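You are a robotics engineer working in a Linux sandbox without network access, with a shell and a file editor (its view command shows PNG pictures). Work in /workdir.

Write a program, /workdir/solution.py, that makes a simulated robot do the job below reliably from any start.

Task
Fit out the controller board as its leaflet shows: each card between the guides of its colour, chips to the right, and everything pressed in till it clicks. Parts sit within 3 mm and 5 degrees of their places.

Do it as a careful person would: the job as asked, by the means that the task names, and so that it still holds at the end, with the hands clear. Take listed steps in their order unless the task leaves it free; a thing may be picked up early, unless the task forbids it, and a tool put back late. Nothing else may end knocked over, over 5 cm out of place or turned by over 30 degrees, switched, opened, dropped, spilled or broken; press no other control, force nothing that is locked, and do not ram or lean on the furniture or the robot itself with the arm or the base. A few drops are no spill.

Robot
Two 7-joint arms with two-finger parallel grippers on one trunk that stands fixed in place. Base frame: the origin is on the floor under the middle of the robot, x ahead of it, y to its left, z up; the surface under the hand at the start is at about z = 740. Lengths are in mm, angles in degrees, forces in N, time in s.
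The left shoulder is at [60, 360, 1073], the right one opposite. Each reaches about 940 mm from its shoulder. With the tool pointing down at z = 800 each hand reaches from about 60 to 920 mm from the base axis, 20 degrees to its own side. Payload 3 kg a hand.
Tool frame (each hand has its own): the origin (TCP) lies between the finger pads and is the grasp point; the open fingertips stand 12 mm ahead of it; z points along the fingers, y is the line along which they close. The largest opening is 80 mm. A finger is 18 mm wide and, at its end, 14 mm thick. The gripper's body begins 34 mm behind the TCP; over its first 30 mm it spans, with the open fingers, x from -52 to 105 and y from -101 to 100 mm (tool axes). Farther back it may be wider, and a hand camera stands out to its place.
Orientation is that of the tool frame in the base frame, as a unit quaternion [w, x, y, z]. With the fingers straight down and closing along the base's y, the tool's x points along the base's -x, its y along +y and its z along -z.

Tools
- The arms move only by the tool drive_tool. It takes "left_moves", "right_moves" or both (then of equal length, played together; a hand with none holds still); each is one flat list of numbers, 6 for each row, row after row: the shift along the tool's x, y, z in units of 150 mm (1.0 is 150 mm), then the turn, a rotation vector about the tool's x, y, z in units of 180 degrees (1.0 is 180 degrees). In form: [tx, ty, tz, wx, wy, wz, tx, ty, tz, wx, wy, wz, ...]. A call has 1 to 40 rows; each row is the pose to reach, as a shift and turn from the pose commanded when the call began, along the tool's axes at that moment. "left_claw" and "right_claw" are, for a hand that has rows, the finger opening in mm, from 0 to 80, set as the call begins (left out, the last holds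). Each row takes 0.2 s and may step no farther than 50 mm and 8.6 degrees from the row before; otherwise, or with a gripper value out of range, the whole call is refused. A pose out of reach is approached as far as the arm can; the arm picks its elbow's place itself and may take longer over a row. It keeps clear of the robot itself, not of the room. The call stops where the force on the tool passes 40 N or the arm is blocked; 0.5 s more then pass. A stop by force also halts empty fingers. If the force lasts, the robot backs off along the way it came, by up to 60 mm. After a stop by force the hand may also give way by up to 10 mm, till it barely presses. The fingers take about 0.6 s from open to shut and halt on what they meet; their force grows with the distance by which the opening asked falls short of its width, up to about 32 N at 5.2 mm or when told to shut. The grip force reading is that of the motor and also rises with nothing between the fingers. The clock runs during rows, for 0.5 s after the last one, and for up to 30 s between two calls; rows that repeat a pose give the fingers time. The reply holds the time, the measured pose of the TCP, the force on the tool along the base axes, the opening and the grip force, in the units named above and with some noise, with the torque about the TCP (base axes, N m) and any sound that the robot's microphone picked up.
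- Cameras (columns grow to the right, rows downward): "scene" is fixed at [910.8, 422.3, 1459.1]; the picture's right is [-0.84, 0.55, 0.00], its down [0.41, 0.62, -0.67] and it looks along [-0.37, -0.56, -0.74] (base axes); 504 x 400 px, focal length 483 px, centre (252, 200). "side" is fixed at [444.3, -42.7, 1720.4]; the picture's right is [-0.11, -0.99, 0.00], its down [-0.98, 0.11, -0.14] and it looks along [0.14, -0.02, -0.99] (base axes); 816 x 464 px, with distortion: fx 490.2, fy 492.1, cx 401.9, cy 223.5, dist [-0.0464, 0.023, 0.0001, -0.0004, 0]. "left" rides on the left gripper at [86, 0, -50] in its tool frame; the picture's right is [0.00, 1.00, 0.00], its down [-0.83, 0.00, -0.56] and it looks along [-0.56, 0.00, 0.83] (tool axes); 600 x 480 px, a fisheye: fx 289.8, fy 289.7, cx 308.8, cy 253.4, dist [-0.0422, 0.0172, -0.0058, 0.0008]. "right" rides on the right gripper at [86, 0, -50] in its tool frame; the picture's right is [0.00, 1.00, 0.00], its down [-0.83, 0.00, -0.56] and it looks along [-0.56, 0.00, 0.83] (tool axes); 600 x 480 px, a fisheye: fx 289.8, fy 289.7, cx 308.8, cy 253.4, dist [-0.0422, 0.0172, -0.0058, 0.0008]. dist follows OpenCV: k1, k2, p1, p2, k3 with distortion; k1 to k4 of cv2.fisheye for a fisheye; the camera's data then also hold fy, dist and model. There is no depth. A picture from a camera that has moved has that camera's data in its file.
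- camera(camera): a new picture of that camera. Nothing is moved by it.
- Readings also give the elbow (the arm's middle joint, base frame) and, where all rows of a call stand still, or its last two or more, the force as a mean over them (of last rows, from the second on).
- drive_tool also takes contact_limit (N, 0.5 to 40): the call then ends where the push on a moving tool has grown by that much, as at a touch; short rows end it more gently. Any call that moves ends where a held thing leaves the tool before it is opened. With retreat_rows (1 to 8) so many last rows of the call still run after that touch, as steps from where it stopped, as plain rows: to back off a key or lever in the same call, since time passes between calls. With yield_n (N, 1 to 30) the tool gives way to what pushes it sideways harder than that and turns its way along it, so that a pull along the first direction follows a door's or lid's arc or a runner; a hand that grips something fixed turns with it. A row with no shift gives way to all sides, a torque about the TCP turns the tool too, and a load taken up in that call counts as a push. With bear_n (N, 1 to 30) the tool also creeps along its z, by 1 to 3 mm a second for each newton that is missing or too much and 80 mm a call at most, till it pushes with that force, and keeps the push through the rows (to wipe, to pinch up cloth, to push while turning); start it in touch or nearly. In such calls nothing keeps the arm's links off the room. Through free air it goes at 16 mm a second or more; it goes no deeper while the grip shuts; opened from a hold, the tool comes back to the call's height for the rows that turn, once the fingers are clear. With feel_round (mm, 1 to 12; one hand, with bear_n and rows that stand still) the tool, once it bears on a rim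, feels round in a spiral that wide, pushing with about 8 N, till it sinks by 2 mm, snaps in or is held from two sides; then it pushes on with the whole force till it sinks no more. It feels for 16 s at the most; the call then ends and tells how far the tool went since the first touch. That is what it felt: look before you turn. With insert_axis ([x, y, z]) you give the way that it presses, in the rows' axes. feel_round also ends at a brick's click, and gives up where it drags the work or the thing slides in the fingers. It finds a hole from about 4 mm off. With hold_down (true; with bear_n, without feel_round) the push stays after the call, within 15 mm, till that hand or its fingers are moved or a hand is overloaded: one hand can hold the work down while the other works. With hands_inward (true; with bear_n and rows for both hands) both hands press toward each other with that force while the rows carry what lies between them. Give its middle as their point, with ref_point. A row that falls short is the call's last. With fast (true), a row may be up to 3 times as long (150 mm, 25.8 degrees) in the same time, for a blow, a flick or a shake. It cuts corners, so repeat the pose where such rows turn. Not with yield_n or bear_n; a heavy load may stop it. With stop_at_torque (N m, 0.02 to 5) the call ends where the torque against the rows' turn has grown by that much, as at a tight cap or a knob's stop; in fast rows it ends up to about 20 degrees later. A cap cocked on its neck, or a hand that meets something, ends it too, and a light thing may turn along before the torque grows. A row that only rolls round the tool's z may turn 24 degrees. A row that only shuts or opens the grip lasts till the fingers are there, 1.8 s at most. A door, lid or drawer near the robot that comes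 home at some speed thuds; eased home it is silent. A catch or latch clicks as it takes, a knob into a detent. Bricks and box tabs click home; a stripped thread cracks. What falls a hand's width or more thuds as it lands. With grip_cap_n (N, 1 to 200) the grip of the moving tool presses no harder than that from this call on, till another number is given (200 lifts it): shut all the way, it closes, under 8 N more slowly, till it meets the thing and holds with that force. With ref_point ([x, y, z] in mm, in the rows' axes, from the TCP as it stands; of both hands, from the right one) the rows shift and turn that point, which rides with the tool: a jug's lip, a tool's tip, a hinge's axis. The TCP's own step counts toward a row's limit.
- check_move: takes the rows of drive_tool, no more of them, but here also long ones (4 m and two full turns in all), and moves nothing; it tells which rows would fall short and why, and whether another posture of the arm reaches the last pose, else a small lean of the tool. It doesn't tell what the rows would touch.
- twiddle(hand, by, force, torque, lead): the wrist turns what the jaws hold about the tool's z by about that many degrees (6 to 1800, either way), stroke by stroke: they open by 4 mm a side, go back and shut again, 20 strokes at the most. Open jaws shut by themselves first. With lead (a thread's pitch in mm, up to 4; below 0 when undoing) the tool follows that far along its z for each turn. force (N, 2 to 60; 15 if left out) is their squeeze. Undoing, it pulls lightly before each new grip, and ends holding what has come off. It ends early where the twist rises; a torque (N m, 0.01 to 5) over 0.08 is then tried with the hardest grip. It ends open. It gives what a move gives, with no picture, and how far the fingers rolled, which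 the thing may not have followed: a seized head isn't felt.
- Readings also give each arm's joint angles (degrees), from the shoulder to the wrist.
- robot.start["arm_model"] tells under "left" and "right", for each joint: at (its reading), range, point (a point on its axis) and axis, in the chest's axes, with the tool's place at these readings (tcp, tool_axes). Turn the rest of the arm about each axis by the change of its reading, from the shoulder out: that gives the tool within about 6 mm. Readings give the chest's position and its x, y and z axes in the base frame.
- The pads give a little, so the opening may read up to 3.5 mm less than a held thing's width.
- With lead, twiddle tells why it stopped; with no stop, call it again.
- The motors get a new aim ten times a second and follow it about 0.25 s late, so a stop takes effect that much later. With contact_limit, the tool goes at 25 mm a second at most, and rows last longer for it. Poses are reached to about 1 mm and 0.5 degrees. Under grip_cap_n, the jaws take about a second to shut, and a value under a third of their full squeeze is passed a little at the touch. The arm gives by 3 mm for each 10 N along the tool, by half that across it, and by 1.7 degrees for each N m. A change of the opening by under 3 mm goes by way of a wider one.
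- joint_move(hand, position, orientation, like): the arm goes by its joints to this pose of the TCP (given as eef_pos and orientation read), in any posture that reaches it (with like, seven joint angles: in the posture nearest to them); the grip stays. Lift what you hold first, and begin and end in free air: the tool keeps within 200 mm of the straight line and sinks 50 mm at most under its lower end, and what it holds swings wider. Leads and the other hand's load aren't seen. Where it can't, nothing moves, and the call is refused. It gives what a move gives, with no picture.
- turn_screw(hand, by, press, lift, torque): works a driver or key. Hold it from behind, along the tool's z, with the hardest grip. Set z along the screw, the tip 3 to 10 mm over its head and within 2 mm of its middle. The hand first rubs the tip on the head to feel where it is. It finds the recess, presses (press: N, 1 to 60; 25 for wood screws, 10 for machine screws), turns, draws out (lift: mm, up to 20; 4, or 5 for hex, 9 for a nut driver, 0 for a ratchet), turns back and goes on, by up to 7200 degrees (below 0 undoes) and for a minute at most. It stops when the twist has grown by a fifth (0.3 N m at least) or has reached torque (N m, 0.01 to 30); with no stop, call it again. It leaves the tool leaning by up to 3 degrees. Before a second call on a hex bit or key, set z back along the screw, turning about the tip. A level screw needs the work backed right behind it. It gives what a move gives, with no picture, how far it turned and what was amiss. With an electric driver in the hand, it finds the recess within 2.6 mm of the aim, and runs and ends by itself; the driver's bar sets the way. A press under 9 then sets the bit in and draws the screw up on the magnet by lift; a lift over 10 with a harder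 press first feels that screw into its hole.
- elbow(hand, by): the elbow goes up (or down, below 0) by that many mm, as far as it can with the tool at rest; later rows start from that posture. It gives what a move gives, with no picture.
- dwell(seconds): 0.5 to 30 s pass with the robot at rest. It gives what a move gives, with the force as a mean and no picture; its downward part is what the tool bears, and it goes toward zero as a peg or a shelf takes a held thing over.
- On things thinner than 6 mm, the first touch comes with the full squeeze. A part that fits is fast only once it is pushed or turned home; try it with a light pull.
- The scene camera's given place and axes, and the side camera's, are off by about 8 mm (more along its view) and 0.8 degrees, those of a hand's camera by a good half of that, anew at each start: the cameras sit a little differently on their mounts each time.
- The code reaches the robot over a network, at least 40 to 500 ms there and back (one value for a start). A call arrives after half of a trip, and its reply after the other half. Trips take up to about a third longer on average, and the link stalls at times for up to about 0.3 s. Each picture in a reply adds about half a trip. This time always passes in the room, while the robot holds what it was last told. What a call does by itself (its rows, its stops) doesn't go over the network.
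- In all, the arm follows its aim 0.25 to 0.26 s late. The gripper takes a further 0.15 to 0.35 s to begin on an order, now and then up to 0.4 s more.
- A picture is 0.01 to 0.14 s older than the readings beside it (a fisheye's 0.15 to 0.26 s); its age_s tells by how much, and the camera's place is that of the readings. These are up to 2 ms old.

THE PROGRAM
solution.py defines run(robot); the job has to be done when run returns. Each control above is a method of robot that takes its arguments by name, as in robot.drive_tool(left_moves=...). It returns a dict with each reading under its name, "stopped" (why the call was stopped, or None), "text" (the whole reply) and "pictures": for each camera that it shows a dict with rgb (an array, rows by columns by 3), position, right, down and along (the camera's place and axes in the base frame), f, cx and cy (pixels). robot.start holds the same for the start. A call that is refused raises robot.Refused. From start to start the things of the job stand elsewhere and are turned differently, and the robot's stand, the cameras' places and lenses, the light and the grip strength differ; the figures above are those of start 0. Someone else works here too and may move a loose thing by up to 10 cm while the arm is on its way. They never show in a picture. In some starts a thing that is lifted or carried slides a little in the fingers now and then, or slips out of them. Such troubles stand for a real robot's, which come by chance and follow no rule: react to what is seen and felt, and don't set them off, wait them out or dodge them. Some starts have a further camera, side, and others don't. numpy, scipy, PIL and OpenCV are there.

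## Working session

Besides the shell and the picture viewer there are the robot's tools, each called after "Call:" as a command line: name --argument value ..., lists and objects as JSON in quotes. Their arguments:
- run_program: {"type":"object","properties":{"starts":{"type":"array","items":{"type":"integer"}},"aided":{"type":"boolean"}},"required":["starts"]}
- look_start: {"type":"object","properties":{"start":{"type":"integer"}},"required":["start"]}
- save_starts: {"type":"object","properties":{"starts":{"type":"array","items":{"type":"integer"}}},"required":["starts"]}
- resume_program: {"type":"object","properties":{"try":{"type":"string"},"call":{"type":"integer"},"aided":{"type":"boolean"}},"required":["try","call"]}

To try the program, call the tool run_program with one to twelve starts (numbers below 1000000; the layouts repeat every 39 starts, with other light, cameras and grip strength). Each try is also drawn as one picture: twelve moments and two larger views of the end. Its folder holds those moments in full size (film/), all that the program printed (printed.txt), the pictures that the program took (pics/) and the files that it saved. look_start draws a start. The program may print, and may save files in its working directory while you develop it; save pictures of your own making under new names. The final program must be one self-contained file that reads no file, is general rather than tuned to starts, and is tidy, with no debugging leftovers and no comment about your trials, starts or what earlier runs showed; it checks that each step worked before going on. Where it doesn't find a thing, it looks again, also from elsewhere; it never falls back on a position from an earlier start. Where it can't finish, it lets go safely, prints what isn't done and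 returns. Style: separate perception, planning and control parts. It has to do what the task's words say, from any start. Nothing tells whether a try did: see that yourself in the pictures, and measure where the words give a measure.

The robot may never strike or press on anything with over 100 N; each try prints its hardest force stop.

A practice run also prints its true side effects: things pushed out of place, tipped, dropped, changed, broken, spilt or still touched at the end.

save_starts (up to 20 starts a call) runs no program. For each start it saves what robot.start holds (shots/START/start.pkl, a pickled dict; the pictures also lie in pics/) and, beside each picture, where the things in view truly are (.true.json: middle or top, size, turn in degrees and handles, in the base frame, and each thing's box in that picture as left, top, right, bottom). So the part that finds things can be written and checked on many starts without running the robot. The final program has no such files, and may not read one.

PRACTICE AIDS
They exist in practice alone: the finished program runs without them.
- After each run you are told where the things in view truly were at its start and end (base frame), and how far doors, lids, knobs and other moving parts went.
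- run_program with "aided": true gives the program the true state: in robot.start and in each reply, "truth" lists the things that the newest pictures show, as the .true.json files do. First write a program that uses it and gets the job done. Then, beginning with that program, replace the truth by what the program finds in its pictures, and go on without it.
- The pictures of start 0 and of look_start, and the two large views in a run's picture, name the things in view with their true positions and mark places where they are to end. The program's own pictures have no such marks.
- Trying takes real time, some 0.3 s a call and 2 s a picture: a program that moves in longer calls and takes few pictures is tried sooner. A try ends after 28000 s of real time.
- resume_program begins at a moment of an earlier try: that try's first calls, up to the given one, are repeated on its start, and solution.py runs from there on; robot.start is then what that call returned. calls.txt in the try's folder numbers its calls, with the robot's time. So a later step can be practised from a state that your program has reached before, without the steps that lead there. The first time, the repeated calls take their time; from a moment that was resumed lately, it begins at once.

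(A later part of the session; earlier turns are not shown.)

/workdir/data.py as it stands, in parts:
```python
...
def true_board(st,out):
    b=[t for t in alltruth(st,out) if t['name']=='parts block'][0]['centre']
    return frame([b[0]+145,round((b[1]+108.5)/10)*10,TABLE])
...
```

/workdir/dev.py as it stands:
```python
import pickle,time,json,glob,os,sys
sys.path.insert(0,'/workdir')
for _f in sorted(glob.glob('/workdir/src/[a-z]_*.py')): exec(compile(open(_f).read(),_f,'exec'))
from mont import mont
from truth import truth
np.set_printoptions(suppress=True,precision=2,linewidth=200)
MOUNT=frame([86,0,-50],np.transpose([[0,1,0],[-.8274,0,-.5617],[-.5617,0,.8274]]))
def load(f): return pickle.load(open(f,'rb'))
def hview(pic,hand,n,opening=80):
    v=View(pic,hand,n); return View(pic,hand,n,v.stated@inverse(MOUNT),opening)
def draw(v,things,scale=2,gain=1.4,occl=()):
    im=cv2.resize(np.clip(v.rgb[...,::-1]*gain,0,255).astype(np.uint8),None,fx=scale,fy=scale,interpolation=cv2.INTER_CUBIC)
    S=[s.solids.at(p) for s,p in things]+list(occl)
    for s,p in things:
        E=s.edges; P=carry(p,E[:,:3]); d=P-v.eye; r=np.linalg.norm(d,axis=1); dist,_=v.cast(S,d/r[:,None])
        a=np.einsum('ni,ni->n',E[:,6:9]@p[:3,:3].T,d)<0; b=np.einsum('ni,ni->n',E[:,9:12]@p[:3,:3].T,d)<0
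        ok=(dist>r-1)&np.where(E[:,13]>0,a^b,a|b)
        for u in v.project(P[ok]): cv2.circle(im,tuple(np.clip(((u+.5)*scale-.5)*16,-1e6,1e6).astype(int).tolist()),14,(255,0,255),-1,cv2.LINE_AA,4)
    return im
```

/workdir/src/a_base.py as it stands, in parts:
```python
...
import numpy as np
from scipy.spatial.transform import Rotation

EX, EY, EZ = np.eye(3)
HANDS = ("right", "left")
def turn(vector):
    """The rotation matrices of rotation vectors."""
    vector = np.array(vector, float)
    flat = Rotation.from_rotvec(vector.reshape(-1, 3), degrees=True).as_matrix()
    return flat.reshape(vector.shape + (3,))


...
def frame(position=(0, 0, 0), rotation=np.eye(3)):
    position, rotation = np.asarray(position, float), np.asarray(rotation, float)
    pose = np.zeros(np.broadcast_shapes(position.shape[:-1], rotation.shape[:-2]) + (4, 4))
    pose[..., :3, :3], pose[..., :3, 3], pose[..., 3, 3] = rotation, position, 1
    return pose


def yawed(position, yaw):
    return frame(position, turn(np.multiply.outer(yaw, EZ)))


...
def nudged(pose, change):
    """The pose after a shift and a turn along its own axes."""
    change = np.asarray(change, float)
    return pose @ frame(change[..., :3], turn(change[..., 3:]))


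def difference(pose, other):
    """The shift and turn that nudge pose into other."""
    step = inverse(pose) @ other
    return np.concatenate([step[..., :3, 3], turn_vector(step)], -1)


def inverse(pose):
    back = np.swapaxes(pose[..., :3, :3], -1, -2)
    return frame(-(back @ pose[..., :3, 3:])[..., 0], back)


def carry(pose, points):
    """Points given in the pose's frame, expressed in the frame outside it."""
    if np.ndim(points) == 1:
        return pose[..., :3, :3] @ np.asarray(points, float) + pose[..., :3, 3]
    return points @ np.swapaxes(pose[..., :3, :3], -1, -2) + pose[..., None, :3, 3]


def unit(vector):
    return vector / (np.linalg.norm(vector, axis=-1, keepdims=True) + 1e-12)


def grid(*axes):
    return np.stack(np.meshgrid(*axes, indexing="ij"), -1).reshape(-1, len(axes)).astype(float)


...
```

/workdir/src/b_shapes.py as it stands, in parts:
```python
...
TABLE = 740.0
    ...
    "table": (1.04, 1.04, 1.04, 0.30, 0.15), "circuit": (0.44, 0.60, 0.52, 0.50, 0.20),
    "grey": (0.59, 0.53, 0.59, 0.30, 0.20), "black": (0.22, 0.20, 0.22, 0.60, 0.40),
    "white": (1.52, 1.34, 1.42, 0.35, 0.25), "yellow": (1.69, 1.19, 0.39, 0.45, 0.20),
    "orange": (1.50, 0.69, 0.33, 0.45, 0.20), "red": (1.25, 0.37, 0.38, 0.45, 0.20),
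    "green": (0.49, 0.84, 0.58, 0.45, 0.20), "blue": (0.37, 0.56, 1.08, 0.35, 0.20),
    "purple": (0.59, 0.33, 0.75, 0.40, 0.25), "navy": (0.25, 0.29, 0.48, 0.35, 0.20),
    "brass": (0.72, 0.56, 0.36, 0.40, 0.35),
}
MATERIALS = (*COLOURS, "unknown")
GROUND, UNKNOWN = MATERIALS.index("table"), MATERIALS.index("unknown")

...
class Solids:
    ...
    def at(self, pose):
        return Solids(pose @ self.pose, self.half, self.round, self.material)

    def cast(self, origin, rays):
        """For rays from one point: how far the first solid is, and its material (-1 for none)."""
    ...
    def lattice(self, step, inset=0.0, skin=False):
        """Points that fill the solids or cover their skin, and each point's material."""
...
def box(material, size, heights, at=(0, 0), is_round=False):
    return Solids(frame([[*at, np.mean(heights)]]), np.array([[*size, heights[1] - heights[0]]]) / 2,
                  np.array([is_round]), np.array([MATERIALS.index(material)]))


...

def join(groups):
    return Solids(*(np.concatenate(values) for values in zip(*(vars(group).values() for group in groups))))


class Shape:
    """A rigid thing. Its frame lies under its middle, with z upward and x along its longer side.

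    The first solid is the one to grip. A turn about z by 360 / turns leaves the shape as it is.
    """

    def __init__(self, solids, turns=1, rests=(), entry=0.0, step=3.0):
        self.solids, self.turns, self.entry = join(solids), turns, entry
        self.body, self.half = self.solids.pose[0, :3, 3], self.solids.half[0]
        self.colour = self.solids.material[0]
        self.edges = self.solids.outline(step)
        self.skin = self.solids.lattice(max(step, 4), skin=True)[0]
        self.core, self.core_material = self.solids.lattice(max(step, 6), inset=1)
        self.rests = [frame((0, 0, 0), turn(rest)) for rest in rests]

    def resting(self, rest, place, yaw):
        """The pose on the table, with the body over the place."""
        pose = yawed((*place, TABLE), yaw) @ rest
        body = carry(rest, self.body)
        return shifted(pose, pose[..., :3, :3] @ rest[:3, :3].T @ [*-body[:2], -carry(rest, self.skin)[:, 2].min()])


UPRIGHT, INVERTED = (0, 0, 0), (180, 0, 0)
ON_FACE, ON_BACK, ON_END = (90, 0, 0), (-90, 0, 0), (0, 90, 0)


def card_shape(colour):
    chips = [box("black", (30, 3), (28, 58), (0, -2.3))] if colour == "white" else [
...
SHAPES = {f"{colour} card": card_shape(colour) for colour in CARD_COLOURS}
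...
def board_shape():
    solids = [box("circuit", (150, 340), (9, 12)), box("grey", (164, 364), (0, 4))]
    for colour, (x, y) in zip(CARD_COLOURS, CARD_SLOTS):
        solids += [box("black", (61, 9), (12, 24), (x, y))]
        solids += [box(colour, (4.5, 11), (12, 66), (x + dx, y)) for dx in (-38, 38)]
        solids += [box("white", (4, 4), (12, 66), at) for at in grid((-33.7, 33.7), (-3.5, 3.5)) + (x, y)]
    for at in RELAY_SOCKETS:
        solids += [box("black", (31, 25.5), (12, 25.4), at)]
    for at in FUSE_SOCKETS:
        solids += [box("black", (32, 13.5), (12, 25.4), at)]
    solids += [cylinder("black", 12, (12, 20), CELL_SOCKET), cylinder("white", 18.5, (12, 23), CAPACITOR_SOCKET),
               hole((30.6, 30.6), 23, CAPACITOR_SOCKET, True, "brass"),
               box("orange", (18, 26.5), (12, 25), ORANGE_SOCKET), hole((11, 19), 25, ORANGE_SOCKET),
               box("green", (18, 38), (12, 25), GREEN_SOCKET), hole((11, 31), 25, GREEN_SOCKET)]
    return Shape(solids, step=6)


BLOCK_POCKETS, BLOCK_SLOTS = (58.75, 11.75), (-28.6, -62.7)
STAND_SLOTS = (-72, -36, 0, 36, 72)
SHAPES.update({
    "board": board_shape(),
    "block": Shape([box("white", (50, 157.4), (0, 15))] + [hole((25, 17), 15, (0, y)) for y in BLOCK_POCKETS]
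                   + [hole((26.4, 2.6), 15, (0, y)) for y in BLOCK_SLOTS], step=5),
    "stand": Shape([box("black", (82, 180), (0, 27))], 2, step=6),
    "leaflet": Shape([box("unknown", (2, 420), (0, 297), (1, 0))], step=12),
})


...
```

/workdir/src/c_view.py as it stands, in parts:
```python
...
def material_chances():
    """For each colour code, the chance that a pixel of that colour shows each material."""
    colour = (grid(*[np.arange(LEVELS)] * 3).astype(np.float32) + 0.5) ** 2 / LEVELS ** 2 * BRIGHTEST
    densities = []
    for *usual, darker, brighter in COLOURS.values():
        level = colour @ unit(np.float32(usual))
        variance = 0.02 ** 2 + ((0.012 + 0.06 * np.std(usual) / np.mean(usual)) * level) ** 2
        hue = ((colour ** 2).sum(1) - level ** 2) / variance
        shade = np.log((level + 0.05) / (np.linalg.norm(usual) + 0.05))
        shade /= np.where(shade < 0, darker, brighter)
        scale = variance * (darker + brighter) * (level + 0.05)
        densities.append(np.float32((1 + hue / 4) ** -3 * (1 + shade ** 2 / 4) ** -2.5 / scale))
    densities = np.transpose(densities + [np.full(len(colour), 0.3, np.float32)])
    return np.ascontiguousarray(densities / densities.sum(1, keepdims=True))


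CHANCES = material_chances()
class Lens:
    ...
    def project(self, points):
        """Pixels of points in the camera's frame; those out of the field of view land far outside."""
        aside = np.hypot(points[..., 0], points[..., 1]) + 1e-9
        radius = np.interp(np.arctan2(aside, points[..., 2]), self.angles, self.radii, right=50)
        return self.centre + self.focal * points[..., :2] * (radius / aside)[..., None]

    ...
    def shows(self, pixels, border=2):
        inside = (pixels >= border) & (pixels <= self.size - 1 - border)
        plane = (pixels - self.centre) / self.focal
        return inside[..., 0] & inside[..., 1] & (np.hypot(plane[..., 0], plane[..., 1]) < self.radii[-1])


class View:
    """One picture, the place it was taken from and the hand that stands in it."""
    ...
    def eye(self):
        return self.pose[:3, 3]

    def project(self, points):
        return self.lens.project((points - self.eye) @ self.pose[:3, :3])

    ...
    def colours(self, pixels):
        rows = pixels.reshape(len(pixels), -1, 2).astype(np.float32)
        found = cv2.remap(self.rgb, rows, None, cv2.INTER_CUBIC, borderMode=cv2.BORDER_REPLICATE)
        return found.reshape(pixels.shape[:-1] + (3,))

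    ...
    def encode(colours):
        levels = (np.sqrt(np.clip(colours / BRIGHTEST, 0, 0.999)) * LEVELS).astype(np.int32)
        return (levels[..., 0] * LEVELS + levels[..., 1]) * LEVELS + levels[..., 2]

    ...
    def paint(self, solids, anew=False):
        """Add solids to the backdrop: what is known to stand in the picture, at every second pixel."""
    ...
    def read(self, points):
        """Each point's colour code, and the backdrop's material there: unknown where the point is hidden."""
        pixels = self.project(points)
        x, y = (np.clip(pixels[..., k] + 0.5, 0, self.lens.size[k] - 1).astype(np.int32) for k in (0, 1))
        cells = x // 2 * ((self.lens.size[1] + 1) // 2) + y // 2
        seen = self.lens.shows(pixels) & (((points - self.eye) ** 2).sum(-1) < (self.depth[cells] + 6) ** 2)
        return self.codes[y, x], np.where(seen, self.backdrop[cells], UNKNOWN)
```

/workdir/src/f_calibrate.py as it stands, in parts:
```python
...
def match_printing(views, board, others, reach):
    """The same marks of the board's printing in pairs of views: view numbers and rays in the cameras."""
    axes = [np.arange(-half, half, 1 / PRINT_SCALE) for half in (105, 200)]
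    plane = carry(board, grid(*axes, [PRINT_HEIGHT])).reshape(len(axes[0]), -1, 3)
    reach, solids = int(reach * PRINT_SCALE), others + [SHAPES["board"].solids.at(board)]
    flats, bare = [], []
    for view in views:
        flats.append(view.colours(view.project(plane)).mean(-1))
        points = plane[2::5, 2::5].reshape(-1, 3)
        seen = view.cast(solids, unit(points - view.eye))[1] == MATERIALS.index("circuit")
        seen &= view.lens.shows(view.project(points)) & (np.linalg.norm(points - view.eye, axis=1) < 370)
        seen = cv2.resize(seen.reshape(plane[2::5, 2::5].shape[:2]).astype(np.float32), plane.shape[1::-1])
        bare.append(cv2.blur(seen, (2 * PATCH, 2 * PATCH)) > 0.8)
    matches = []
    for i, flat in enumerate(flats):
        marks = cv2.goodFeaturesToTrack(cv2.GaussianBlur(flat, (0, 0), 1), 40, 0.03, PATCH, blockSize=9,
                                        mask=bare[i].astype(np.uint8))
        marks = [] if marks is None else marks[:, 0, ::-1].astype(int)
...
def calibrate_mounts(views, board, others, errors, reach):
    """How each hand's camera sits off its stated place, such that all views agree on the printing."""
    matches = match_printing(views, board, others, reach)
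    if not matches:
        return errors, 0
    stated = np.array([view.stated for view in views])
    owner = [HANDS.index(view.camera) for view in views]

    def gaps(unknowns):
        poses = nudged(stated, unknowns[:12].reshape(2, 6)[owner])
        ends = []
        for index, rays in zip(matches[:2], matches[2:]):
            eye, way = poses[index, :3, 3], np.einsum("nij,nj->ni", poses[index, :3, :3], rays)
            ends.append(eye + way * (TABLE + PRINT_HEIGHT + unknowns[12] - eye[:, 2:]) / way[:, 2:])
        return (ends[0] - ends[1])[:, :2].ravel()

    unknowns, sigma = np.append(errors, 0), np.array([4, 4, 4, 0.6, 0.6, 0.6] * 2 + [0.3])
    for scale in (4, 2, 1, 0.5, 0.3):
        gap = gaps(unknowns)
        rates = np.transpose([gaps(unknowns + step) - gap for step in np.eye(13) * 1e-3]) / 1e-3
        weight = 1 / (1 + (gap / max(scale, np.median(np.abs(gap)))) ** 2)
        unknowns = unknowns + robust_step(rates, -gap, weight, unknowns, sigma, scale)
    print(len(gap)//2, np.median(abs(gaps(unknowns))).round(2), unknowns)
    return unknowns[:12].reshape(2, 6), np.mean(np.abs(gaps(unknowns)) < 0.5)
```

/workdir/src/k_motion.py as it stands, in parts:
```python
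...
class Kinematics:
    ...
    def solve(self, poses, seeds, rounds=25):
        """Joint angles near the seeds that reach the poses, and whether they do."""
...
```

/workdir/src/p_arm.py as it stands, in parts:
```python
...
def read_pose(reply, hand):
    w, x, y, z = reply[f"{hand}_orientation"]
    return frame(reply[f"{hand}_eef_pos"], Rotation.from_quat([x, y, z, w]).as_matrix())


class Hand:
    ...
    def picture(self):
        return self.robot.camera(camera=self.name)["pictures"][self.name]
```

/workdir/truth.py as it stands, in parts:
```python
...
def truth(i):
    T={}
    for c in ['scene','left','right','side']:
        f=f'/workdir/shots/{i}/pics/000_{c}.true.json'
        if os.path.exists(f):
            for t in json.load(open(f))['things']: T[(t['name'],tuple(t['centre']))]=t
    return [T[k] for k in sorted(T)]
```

View /workdir/v/a.png

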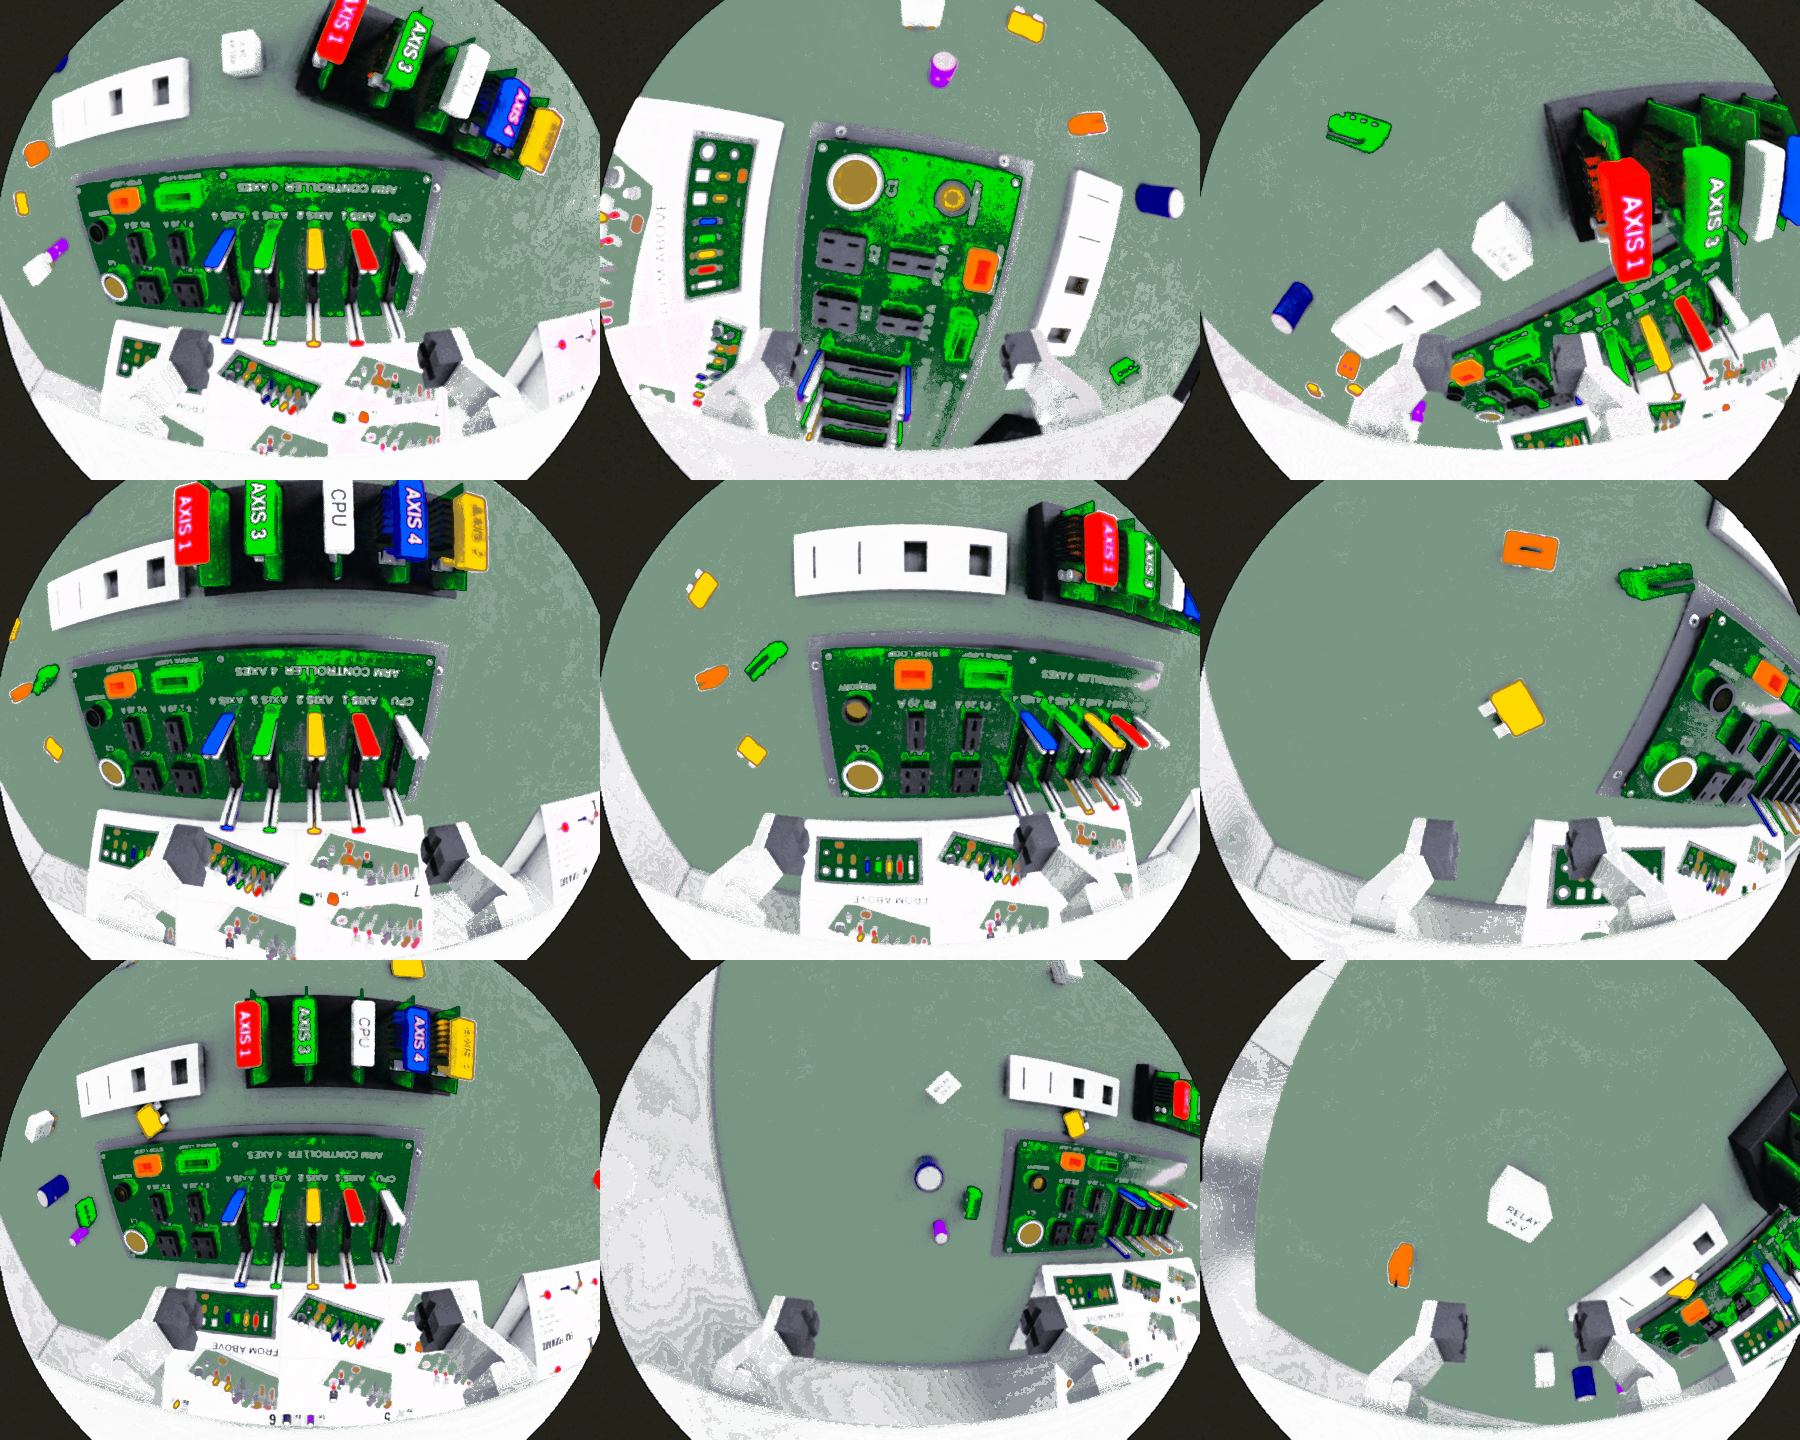

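```bash
cd /workdir; python - <<'EOF'
s=open('src/b_shapes.py').read()
s=s.replace('''    "grey": (0.59, 0.53, 0.59, 0.30, 0.20), "black": (0.22, 0.20, 0.22, 0.60, 0.40),
    "white": (1.52, 1.34, 1.42, 0.35, 0.25), "yellow": (1.69, 1.19, 0.39, 0.45, 0.20),
    "orange": (1.50, 0.69, 0.33, 0.45, 0.20), "red": (1.25, 0.37, 0.38, 0.45, 0.20),
    "green": (0.49, 0.84, 0.58, 0.45, 0.20), "blue": (0.37, 0.56, 1.08, 0.35, 0.20),
    "purple": (0.59, 0.33, 0.75, 0.40, 0.25), "navy": (0.25, 0.29, 0.48, 0.35, 0.20),
    "brass": (0.72, 0.56, 0.36, 0.40, 0.35),
''','''    "black": (0.42, 0.38, 0.42, 0.90, 0.30), "white": (1.52, 1.34, 1.42, 0.35, 0.25),
    "yellow": (1.69, 1.19, 0.39, 0.45, 0.20), "orange": (1.50, 0.69, 0.33, 0.45, 0.20),
    "red": (1.25, 0.37, 0.38, 0.45, 0.20), "green": (0.49, 0.84, 0.58, 0.45, 0.20),
    "blue": (0.37, 0.56, 1.08, 0.35, 0.20), "purple": (0.59, 0.33, 0.75, 0.40, 0.25),
    "navy": (0.25, 0.29, 0.48, 0.35, 0.20), "brass": (0.72, 0.56, 0.36, 0.40, 0.35),
''').replace('box("grey", (164','box("black", (164')
s=s.replace('''GROUND, UNKNOWN = MATERIALS.index("table"), MATERIALS.index("unknown")''','''GROUND, CIRCUIT, GREEN, UNKNOWN = map(MATERIALS.index, ("table", "circuit", "green", "unknown"))''')
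s=s.replace('''    def __init__(self, solids, turns=1, rests=(), entry=0.0, step=3.0):''','''    def __init__(self, solids, turns=1, rests=(UPRIGHT,), entry=0.0, step=3.0):''')
s=s.replace('''UPRIGHT, INVERTED = (0, 0, 0), (180, 0, 0)
ON_FACE, ON_BACK, ON_END = (90, 0, 0), (-90, 0, 0), (0, 90, 0)


''','')
s=s.replace('''class Shape:''','''UPRIGHT, INVERTED = (0, 0, 0), (180, 0, 0)
ON_FACE, ON_BACK, ON_END = (90, 0, 0), (-90, 0, 0), (0, 90, 0)


class Shape:''')
s=s.replace('''        self.core, self.core_material = self.solids.lattice(max(step, 6), inset=1)
''','''        core, material = self.solids.lattice(step, inset=1)
        weight = np.where(material == self.colour, 2.0, 1.0)
        chosen = np.random.default_rng(0).choice(len(core), 160, p=weight / weight.sum())
        self.core, self.core_material = core[chosen], material[chosen]
''')
s=s.replace('''    "leaflet": Shape([box("unknown", (2, 420), (0, 297), (1, 0))], step=12),
})
''','''    "leaflet": Shape([box("unknown", (2, 420), (0, 297), (1, 0)).at(LEAFLET_LEAN)], step=12),
    "leaflet's foot": Shape([box("white", (1, 420), (0, 24)).at(LEAFLET_LEAN), box("table", (14, 420), (0, 1), (-7, 0))]
                            + [box("table", (50, 50), (0, 1), (30, y)) for y in (-235, 235)], step=6),
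})
''').replace('''STAND_SLOTS = (-72, -36, 0, 36, 72)
''','''LEAFLET_LEAN = frame(rotation=turn(27 * EY))
''')
open('src/b_shapes.py','w').write(s)
s=open('src/c_view.py').read()
s=s.replace('''    return np.ascontiguousarray(densities / densities.sum(1, keepdims=True))
''','''    chances = np.ascontiguousarray(densities / densities.sum(1, keepdims=True))
    chances[:, [CIRCUIT, GREEN]] += chances[:, [GREEN, CIRCUIT]] * [0.7, 0.3]
    return chances
''')
open('src/c_view.py','w').write(s)
s=open('src/f_calibrate.py').read()
s=s.replace('MATERIALS.index("circuit")','CIRCUIT').replace("    print(len(gap)//2, np.median(abs(gaps(unknowns))).round(2), unknowns)\n","").replace("[4, 4, 4, 0.6, 0.6, 0.6]","[4, 4, 8, 0.6, 0.6, 0.6]")
open('src/f_calibrate.py','w').write(s)
EOF
cat > src/d_edges.py <<'EOF'
def match_edges(view, shape, pose, others, near, sweep=0):
    """Seek each visible edge point of a shape along its normal in the picture.

    With sweep, the outline is first slid as a whole by up to so many pixels. Returns the points, how
    their pixels move across the edge per mm, how many pixels off the edges were found, and weights.
    """
    edges, rotation, solids = shape.edges, pose[:3, :3], others + [shape.solids.at(pose)]
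    points = carry(pose, edges[:, :3])
    sight = points - view.eye
    first, second = (np.einsum("ni,ni->n", edges[:, k:k + 3] @ rotation.T, sight) < 0 for k in (6, 9))
    keep = np.where(edges[:, 13] > 0, first ^ second, first | second) & view.lens.shows(view.project(points), 6)
    keep[keep] = view.cast(solids, unit(sight[keep]))[0] > np.linalg.norm(sight[keep], axis=1) - 1
    if keep.sum() < 4:
        return np.zeros((0, 3)), np.zeros((0, 3)), np.zeros(0), np.zeros(0)
    points, pixels = points[keep], view.project(points[keep])
    motion = np.stack([view.project(points + 0.01 * axis) - pixels for axis in np.eye(3)], -1) / 0.01
    along = unit(np.einsum("nij,nj->ni", motion, edges[keep, 3:6] @ rotation.T))
    normal = along[:, ::-1] * [1, -1]
    offsets = np.arange(-2 * (near + sweep) - 5, 2 * (near + sweep) + 6) / 2
    line = pixels[:, None] + offsets[:, None] * normal[:, None]
    profile = view.colours(line[:, :, None] + np.array([-0.7, 0.7])[:, None] * along[:, None, None]).mean(2)
    slope = np.linalg.norm(profile[:, 5:-3] - profile[:, 3:-5], axis=-1)
    contrast = slope / (np.linalg.norm(profile[:, 4:-4], axis=-1) + 0.4)

    sides = view.cast(solids, view.rays(np.vstack([pixels - 1.5 * normal, pixels + 1.5 * normal])))[1].reshape(2, -1, 1)
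    chance = np.where(sides == UNKNOWN, 0.6, CHANCES[view.encode(profile), sides])
    fitting = (chance[0, :, :-8] + 0.1) * (chance[1, :, 8:] + 0.1) * np.where(sides[0] == sides[1], 0.4, 1)
    strength, offsets = contrast / (contrast + 0.1) * fitting, offsets[4:-4]

    rows, expected = np.arange(len(points)), np.zeros(len(points))
    if sweep:
        shifts = grid(*[np.arange(-sweep, sweep + 0.1, 1.0)] * 2)
        across = shifts[np.linalg.norm(shifts, axis=1) <= sweep] @ normal.T
        expected = across[strength[rows, np.rint(2 * (across - offsets[0])).astype(int)].sum(1).argmax()]
    crest = (slope[:, 1:-1] >= slope[:, :-2]) & (slope[:, 1:-1] > slope[:, 2:])
    merit = crest * strength[:, 1:-1] * np.exp(-((offsets[1:-1] - expected[:, None]) / near) ** 2)
    best = merit.argmax(1) + 1
    before, top, after = (slope[rows, best + k] for k in (-1, 0, 1))
    found = offsets[best] + np.clip((after - before) / (4 * (2 * top - before - after) + 1e-6), -0.25, 0.25)
    weight = strength[rows, best] * (merit.max(1) > 0.01) * (np.abs(found - expected) <= near)
    return points, np.einsum("ni,nij->nj", normal, motion), found, weight


def robust_step(rates, found, weight, offset, sigma, scale):
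    """Least squares that shrugs off false matches and keeps the unknowns near their expected values."""
    residual = np.zeros(len(found))
    for _ in range(4):
        weighted = rates.T * (weight / (1 + (residual / scale) ** 2))
        step = np.linalg.solve(weighted @ rates + np.diag(sigma ** -2.0), weighted @ found - offset * sigma ** -2.0)
        residual = found - rates @ step
    return step


def refine(views, shape, pose, others, sigma, pivot=None, stages=((4, 0), (3, 0), (2, 0), (2, 0))):
    """Fit a pose to the edges in the views; sigma is its doubt in shift and turn along the pivot's axes."""
    pivot = frame(carry(pose, shape.body)) if pivot is None else pivot
    relative, change, sigma = inverse(pivot) @ pose, np.zeros(6), np.maximum(sigma, 1e-3)
    for near, sweep in stages:
        moved = nudged(pivot, change)
        matches = [match_edges(view, shape, moved @ relative, others, near, sweep) for view in views]
        points, gradient, found, weight = (np.concatenate(column) for column in zip(*matches))
        turning = np.radians(np.cross(points - moved[:3, 3], gradient))
        rates = np.hstack([gradient @ pivot[:3, :3], turning @ pivot[:3, :3]])
        change += robust_step(rates, found, weight / 2, change, sigma, near / 3)
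    return nudged(pivot, change) @ relative
EOF
cat > src/e_search.py <<'EOF'
ON_TABLE, ANY_WAY = np.array([1, 1, 0, 0, 0, 4]), np.array([1, 1, 1, 4, 4, 4])


def votes(views, material, points):
    """How much more the views speak for the material at each point than for the backdrop, from -1 to 1."""
    total, count = 0, 1
    for view in views:
        codes, behind = view.read(points)
        tells = (behind != UNKNOWN) & (behind != material)
        total, count = total + tells * (CHANCES[codes, material] - CHANCES[codes, behind]), count + tells
    return total / count


def fill(views, shape, poses):
    """For each pose, how well the shape's inner points fall on pixels of its materials."""
    own = shape.core_material
    present = np.isin(np.arange(len(MATERIALS)), own) * np.float32(0 if GROUND in own else 0.7)
    points, total = carry(poses, shape.core), 0
    for view in views:
        codes, behind = view.read(points)
        chance = CHANCES[codes] @ present + CHANCES[codes, own] * (1 - present[own])
        mute = (behind == UNKNOWN) | ((behind == own) & (own != GROUND))
        total = total + np.where(mute, 0.5, np.minimum(chance, 1)).mean(1)
    return total / len(views)


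def search(views, shape, poses, sigma, rounds=6, count=120):
    """Improve on the best of the poses by ever smaller random changes; returns the pose and its fill."""
    random, scores = np.random.default_rng(0), fill(views, shape, poses)
    for k in range(rounds):
        best = np.argsort(-scores)[:10]
        parents = poses[random.choice(best, count)]
        change = random.normal(size=(count, 6)) * sigma * 0.7 ** k
        body = carry(parents, shape.body)
        trials = frame(body + change[:, :3], turn(change[:, 3:])) @ frame(-body) @ parents
        poses, scores = np.concatenate([poses[best], trials]), np.append(scores[best], fill(views, shape, trials))
    return poses[scores.argmax()], scores.max()


def agreement(views, shape, pose, others):
    """How much better the shape explains the pixels it covers than the backdrop does.

    Returns that gain, from -1 to 1, and the area in square mm that it is drawn from, over all views.
    """
    gain, area, skin = 0.0, 1e-6, carry(pose, shape.skin)
    for view in views:
        outline = view.project(skin)
        outline = outline[view.lens.shows(outline)]
        if len(outline) < 4:
            continue
        stride = int(np.sqrt(np.ptp(outline, axis=0).prod() / 1500)) + 1
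        pixels = grid(*(np.arange(int(low), high, stride) for low, high in zip(outline.min(0), outline.max(0) + 1)))
        rays = view.rays(pixels)
        distance, material = shape.solids.at(pose).cast(view.eye, rays)
        depth, behind = view.cast(others, rays)
        tells = (distance < depth + 0.5) & (behind != UNKNOWN) & (behind != material) & view.lens.shows(pixels)
        codes = view.codes[tuple(pixels[tells, ::-1].astype(int).T)]
        size = (distance[tells] * stride / view.lens.focal[0]) ** 2
        gain += size @ (CHANCES[codes, material[tells]] - CHANCES[codes, behind[tells]])
        area += size.sum()
    return gain / area, area


def nearest_views(views, place, count=7):
    """The views that show a place from closest by."""
    around = place + grid((-8, 8), (-8, 8), (0, 8))
    showing = [view for view in views if np.mean(view.read(around)[1] != UNKNOWN) > 0.3]
    return sorted(showing, key=lambda view: np.linalg.norm(view.eye - place))[:count]


def candidates(views, shape, low, high, count=4):
    """The places within a box where the views most speak for the shape's main colour."""
    axes = [np.arange(a, b, 6.0) for a, b in zip(low, high)]
    points = grid(*axes)
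    volume = votes(views, shape.colour, points).reshape([len(axis) for axis in axes])
    volume = gaussian_filter(volume.clip(0), (0.8, 0.8, 0.6), mode="nearest").ravel()
    for _ in range(count):
        if volume.max() < 0.12:
            return
        close = np.linalg.norm(points - points[volume.argmax()], axis=1) < 1.3 * np.linalg.norm(shape.half)
        yield np.average(points[close], 0, (volume[close] - 0.6 * volume.max()).clip(0))
        volume[close] = 0


def settled(shape, pose):
    """The pose of rest on the table that this pose nearly is, or None."""
    spins = turn(np.outer(np.arange(shape.turns) * 360 / shape.turns, EZ))
    for rest, spin in itertools.product(shape.rests, spins):
        swing = pose[:3, :3] @ spin @ rest[:3, :3].T
        body = carry(pose, shape.body)
        resting = shape.resting(rest, body[:2], np.degrees(np.arctan2(swing[1, 0], swing[0, 0])))
        if swing[2, 2] > np.cos(np.radians(9 if shape.turns > 2 else 5)) and abs(carry(resting, shape.body) - body)[2] < 2:
            return resting
    return None


def polish(views, shape, pose, others):
    """The exact pose near a rough one."""
    pose = refine(views, shape, pose, others, 3 * ANY_WAY)
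    resting = settled(shape, pose)
    return pose if resting is None else refine(views, shape, resting, others, ON_TABLE, stages=((2, 0),) * 2)


def fit_at(views, shape, place, others):
    """The pose of a thing of this shape near a place, and its agreement with the views."""
    views = nearest_views(views, place)
    if not views:
        return None, -1
    yaws, size = np.arange(0, 360, 15), np.linalg.norm(shape.half) / 4
    guesses = []
    for rest in shape.rests:
        poses = shape.resting(rest, place[:2], yaws)
        if abs(carry(poses[0], shape.body)[2] - place[2]) < 16:
            guesses.append(search(views, shape, poses, size * ON_TABLE * [1, 1, 0, 0, 0, 3 / size]))
    if len(shape.rests) > 1:
        turns = np.concatenate([turn(np.outer(yaws, EZ)), Rotation.random(300, random_state=0).as_matrix()])
        guesses.append(search(views, shape, frame(place, turns) @ frame(-shape.body), 4 * ANY_WAY, rounds=9))
    poses = [polish(views, shape, pose, others) for pose, score in guesses
             if score > max(other for _, other in guesses) - 0.06]
    results = [(pose, *agreement(views, shape, pose, others)) for pose in poses]
    pose, gain, _ = max(results, key=lambda result: result[1] * result[2], default=(None, -1, 0))
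    return pose, gain
EOF
sed -i 's/^from scipy.spatial.transform import Rotation/from scipy.ndimage import gaussian_filter\nfrom scipy.spatial.transform import Rotation/' src/a_base.py
cat > t_coarse.py <<'EOF'
from data import *
for i in range(39):
    st=load(f'shots/{i}/start.pkl'); st['truth']=truth(i); B=true_board(st,[]); t=time.time()
    V=[View(p,c,read_pose(st,c) if c in HANDS else None,80) for c,p in st['pictures'].items()]
    for v in V: v.paint([],True)
    P=yawed(grid(np.arange(500,1000,25),np.arange(-300,300,25),[TABLE]),0)
    b,s=search(V,SHAPES['board'],P,np.array([15,15,0,0,0,4]))
    b2,s2=search(V[:3],SHAPES['board'],P,np.array([15,15,0,0,0,4]))
    print(i,difference(B,b)[[0,1,5]].round(),round(s,2),difference(B,b2)[[0,1,5]].round(),round(s2,2),round(time.time()-t,1),end=' | ' if i%2==0 else '\n')
EOF
python t_coarse.py
```

```text
0 [  2. -11.   0.] 0.77 [10.  5. -8.] 0.78 0.4 | 1 [-10.  -6.  -1.] 0.77 [-8. -6. -0.] 0.78 0.4
2 [ -5. -10.   0.] 0.79 [-0.  1. -1.] 0.8 0.4 | 3 [-12.  13.   0.] 0.76 [-10.  12.   2.] 0.76 0.4
4 [-7. -6.  2.] 0.78 [-7. -5.  2.] 0.79 0.4 | 5 [-28.   9.  10.] 0.76 [-18. -12.   1.] 0.78 0.4
6 [11.  8. -5.] 0.76 [ 6. -7. -7.] 0.78 0.4 | 7 [-2. -2.  0.] 0.76 [ 7.  1. -9.] 0.76 0.4
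8 [-6. -8. -0.] 0.78 [-7. -8.  2.] 0.78 0.4 | 9 [ -3.  -6. -11.] 0.74 [ 10.  -5. -10.] 0.75 0.4
10 [-10. -11.   1.] 0.78 [-9. -9.  2.] 0.78 0.4 | 11 [-7. -8.  1.] 0.76 [-13.  -3.  -2.] 0.76 0.4
12 [ 1. 11. -0.] 0.73 [ 7.  7. -9.] 0.73 0.4 | 13 [-12.  -5.   1.] 0.77 [-13.  -7.   2.] 0.77 0.4
14 [-5. -1. -4.] 0.77 [-1. -2. -1.] 0.78 0.4 | 15 [ -3. -12.   4.] 0.76 [14. -1. -6.] 0.76 0.4
16 [-3. -2.  1.] 0.75 [-9.  2. -4.] 0.75 0.4 | 17 [ 1. 16. -6.] 0.75 [21.  2. -2.] 0.77 0.4
18 [ 5. -8. -3.] 0.77 [-0. -5. -2.] 0.77 0.4 | 19 [  0. -14.  -1.] 0.78 [ -7. -11.   1.] 0.77 0.4
20 [13. -3. -6.] 0.76 [11.  0. -8.] 0.76 0.4 | 21 [-3.  2.  5.] 0.78 [ 12.   6. -10.] 0.79 0.4
22 [ 8.  9. -9.] 0.76 [-14.   1.  -0.] 0.76 0.4 | 23 [ -4. -12.   5.] 0.79 [ -5. -12.   5.] 0.79 0.4
24 [-2. -1. -1.] 0.77 [-2. -1. -1.] 0.77 0.4 | 25 [-4. 16. -3.] 0.77 [-4. 15. -3.] 0.77 0.4
26 [-0. -1.  1.] 0.78 [14. -3. -4.] 0.78 0.4 | 27 [-2. 10. -3.] 0.77 [-3.  5. -3.] 0.78 0.4
28 [  2. -14.  -3.] 0.77 [ 15. -11. -14.] 0.76 0.4 | 29 [-12.  -5.   1.] 0.77 [-11.  -5.   1.] 0.77 0.4
30 [ -2. -15.  -3.] 0.78 [  2.  -8. -11.] 0.78 0.4 | 31 [-13.  -2.  -1.] 0.76 [-11.  -3.  -2.] 0.78 0.4
32 [-12.  15.  -1.] 0.76 [-3. -2. -5.] 0.75 0.4 | 33 [-13. -20.   5.] 0.76 [-10. -23.   5.] 0.78 0.4
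34 [ 6.  8. -6.] 0.75 [ 6. 11. -9.] 0.75 0.4 | 35 [-2.  3. -0.] 0.78 [-1.  6. -2.] 0.78 0.4
36 [-4. -8.  3.] 0.75 [ 2. 11.  1.] 0.75 0.4 | 37 [ -7. -16.   4.] 0.72 [-11.  -2.  -2.] 0.73 0.4
38 [-0.  8. -2.] 0.77 [ 9.  1. -7.] 0.76 0.4 | 
```

```bash
cd /workdir; python - <<'EOF'
s=open('src/b_shapes.py').read()
s=s.replace('''def join(groups):''','''def rim(material, size, width, height):
    """A flat frame, so wide, around a rectangle."""
    (x, y), heights = size, (height - 1, height)
    return [box(material, (width, y), heights, (side * (x + width) / 2, 0)) for side in (-1, 1)] + [
        box(material, (x, width), heights, (0, side * (y + width) / 2)) for side in (-1, 1)]


def join(groups):''')
s=s.replace('''    "block": Shape(''','''    "board's rim": Shape(rim("circuit", (110, 300), 20, 12) + rim("table", (168, 368), 30, 1), step=6),
    "block": Shape(''')
open('src/b_shapes.py','w').write(s)
EOF
sed -i "s/SHAPES\['board'\]/SHAPES[\"board's rim\"]/g; s/15,15,0,0,0,4/15,15,0,0,0,2/g" t_coarse.py; python t_coarse.py
```

```text
0 [-5.  4.  1.] 0.63 [-3.  5.  1.] 0.62 0.4 | 1 [-1. -1. -3.] 0.63 [-6. -4. -1.] 0.66 0.4
2 [ 0. -4. -1.] 0.65 [-0. -3. -1.] 0.65 0.4 | 3 [-4.  9.  0.] 0.63 [-4. 10.  0.] 0.63 0.4
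4 [ 5.  2. -2.] 0.52 [ 2.  0. -3.] 0.61 0.4 | 5 [-3.  3. -2.] 0.56 [-5. -0. -3.] 0.65 0.4
6 [-4.  6. -1.] 0.57 [-5.  6. -0.] 0.63 0.4 | 7 [-0.  6. -3.] 0.64 [ 5.  4. -1.] 0.63 0.4
8 [-0.  1.  0.] 0.67 [1. 2. 0.] 0.66 0.4 | 9 [-5. 16. -1.] 0.57 [-5. 16. -1.] 0.57 0.4
10 [-1.  2. -1.] 0.6 [ 2.  2. -0.] 0.61 0.4 | 11 [ 1.  4. -3.] 0.58 [-3.  7. -2.] 0.57 0.4
12 [10. 20. -2.] 0.55 [ 5. 20. -2.] 0.59 0.4 | 13 [ 2.  4. -1.] 0.64 [-2.  9. -2.] 0.62 0.4
14 [-1.  2. -1.] 0.54 [-0. -3. -1.] 0.53 0.4 | 15 [ 2.  5. -1.] 0.58 [ 2.  6. -2.] 0.58 0.4
16 [ 2.  6. -0.] 0.65 [-4.  6. -0.] 0.64 0.4 | 17 [ 6. 10.  1.] 0.6 [ 7. 13.  1.] 0.59 0.4
18 [ 6. -6. -0.] 0.61 [ 6.  4. -0.] 0.59 0.4 | 19 [-2.  1. -2.] 0.6 [-4. -6.  1.] 0.58 0.4
20 [-1. 12. -1.] 0.63 [-1. 11. -1.] 0.59 0.4 | 21 [ 0. 10. -1.] 0.67 [ 1. 13. -1.] 0.67 0.4
22 [-318.  229.    3.] 0.51 [-336.  199.   -2.] 0.51 0.3 | 23 [0. 1. 0.] 0.67 [-0.  4. -1.] 0.65 0.4
24 [ 9.  4. -2.] 0.62 [ 7.  4. -1.] 0.66 0.4 | 25 [-5.  7. -1.] 0.61 [-6.  2. -0.] 0.58 0.4
26 [ 3.  4. -2.] 0.66 [2. 5. 0.] 0.67 0.4 | 27 [ 1.  8. -0.] 0.72 [ 2.  8. -0.] 0.7 0.4
28 [ 7. -2.  1.] 0.62 [18. -5. -1.] 0.6 0.4 | 29 [-1. -2. -1.] 0.61 [-1. -1. -1.] 0.62 0.4
30 [ 6. -1. -2.] 0.59 [18. -4. -2.] 0.58 0.4 | 31 [-7.  4. -1.] 0.66 [-5.  0. -1.] 0.65 0.4
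32 [-2.  5. -1.] 0.61 [-3.  5. -1.] 0.58 0.4 | 33 [-98.  11.   2.] 0.54 [-2. -6.  0.] 0.56 0.4
34 [ 2.  1. -2.] 0.64 [ 4. 12. -1.] 0.62 0.4 | 35 [-3.  4. -1.] 0.7 [-4.  0. -0.] 0.69 0.4
36 [8. 0. 0.] 0.57 [22. 27. -6.] 0.56 0.4 | 37 [ 1. -1. -0.] 0.61 [1. 3. 0.] 0.58 0.4
38 [-0.  1.  0.] 0.63 [ 3.  5. -1.] 0.65 0.4 | 
```

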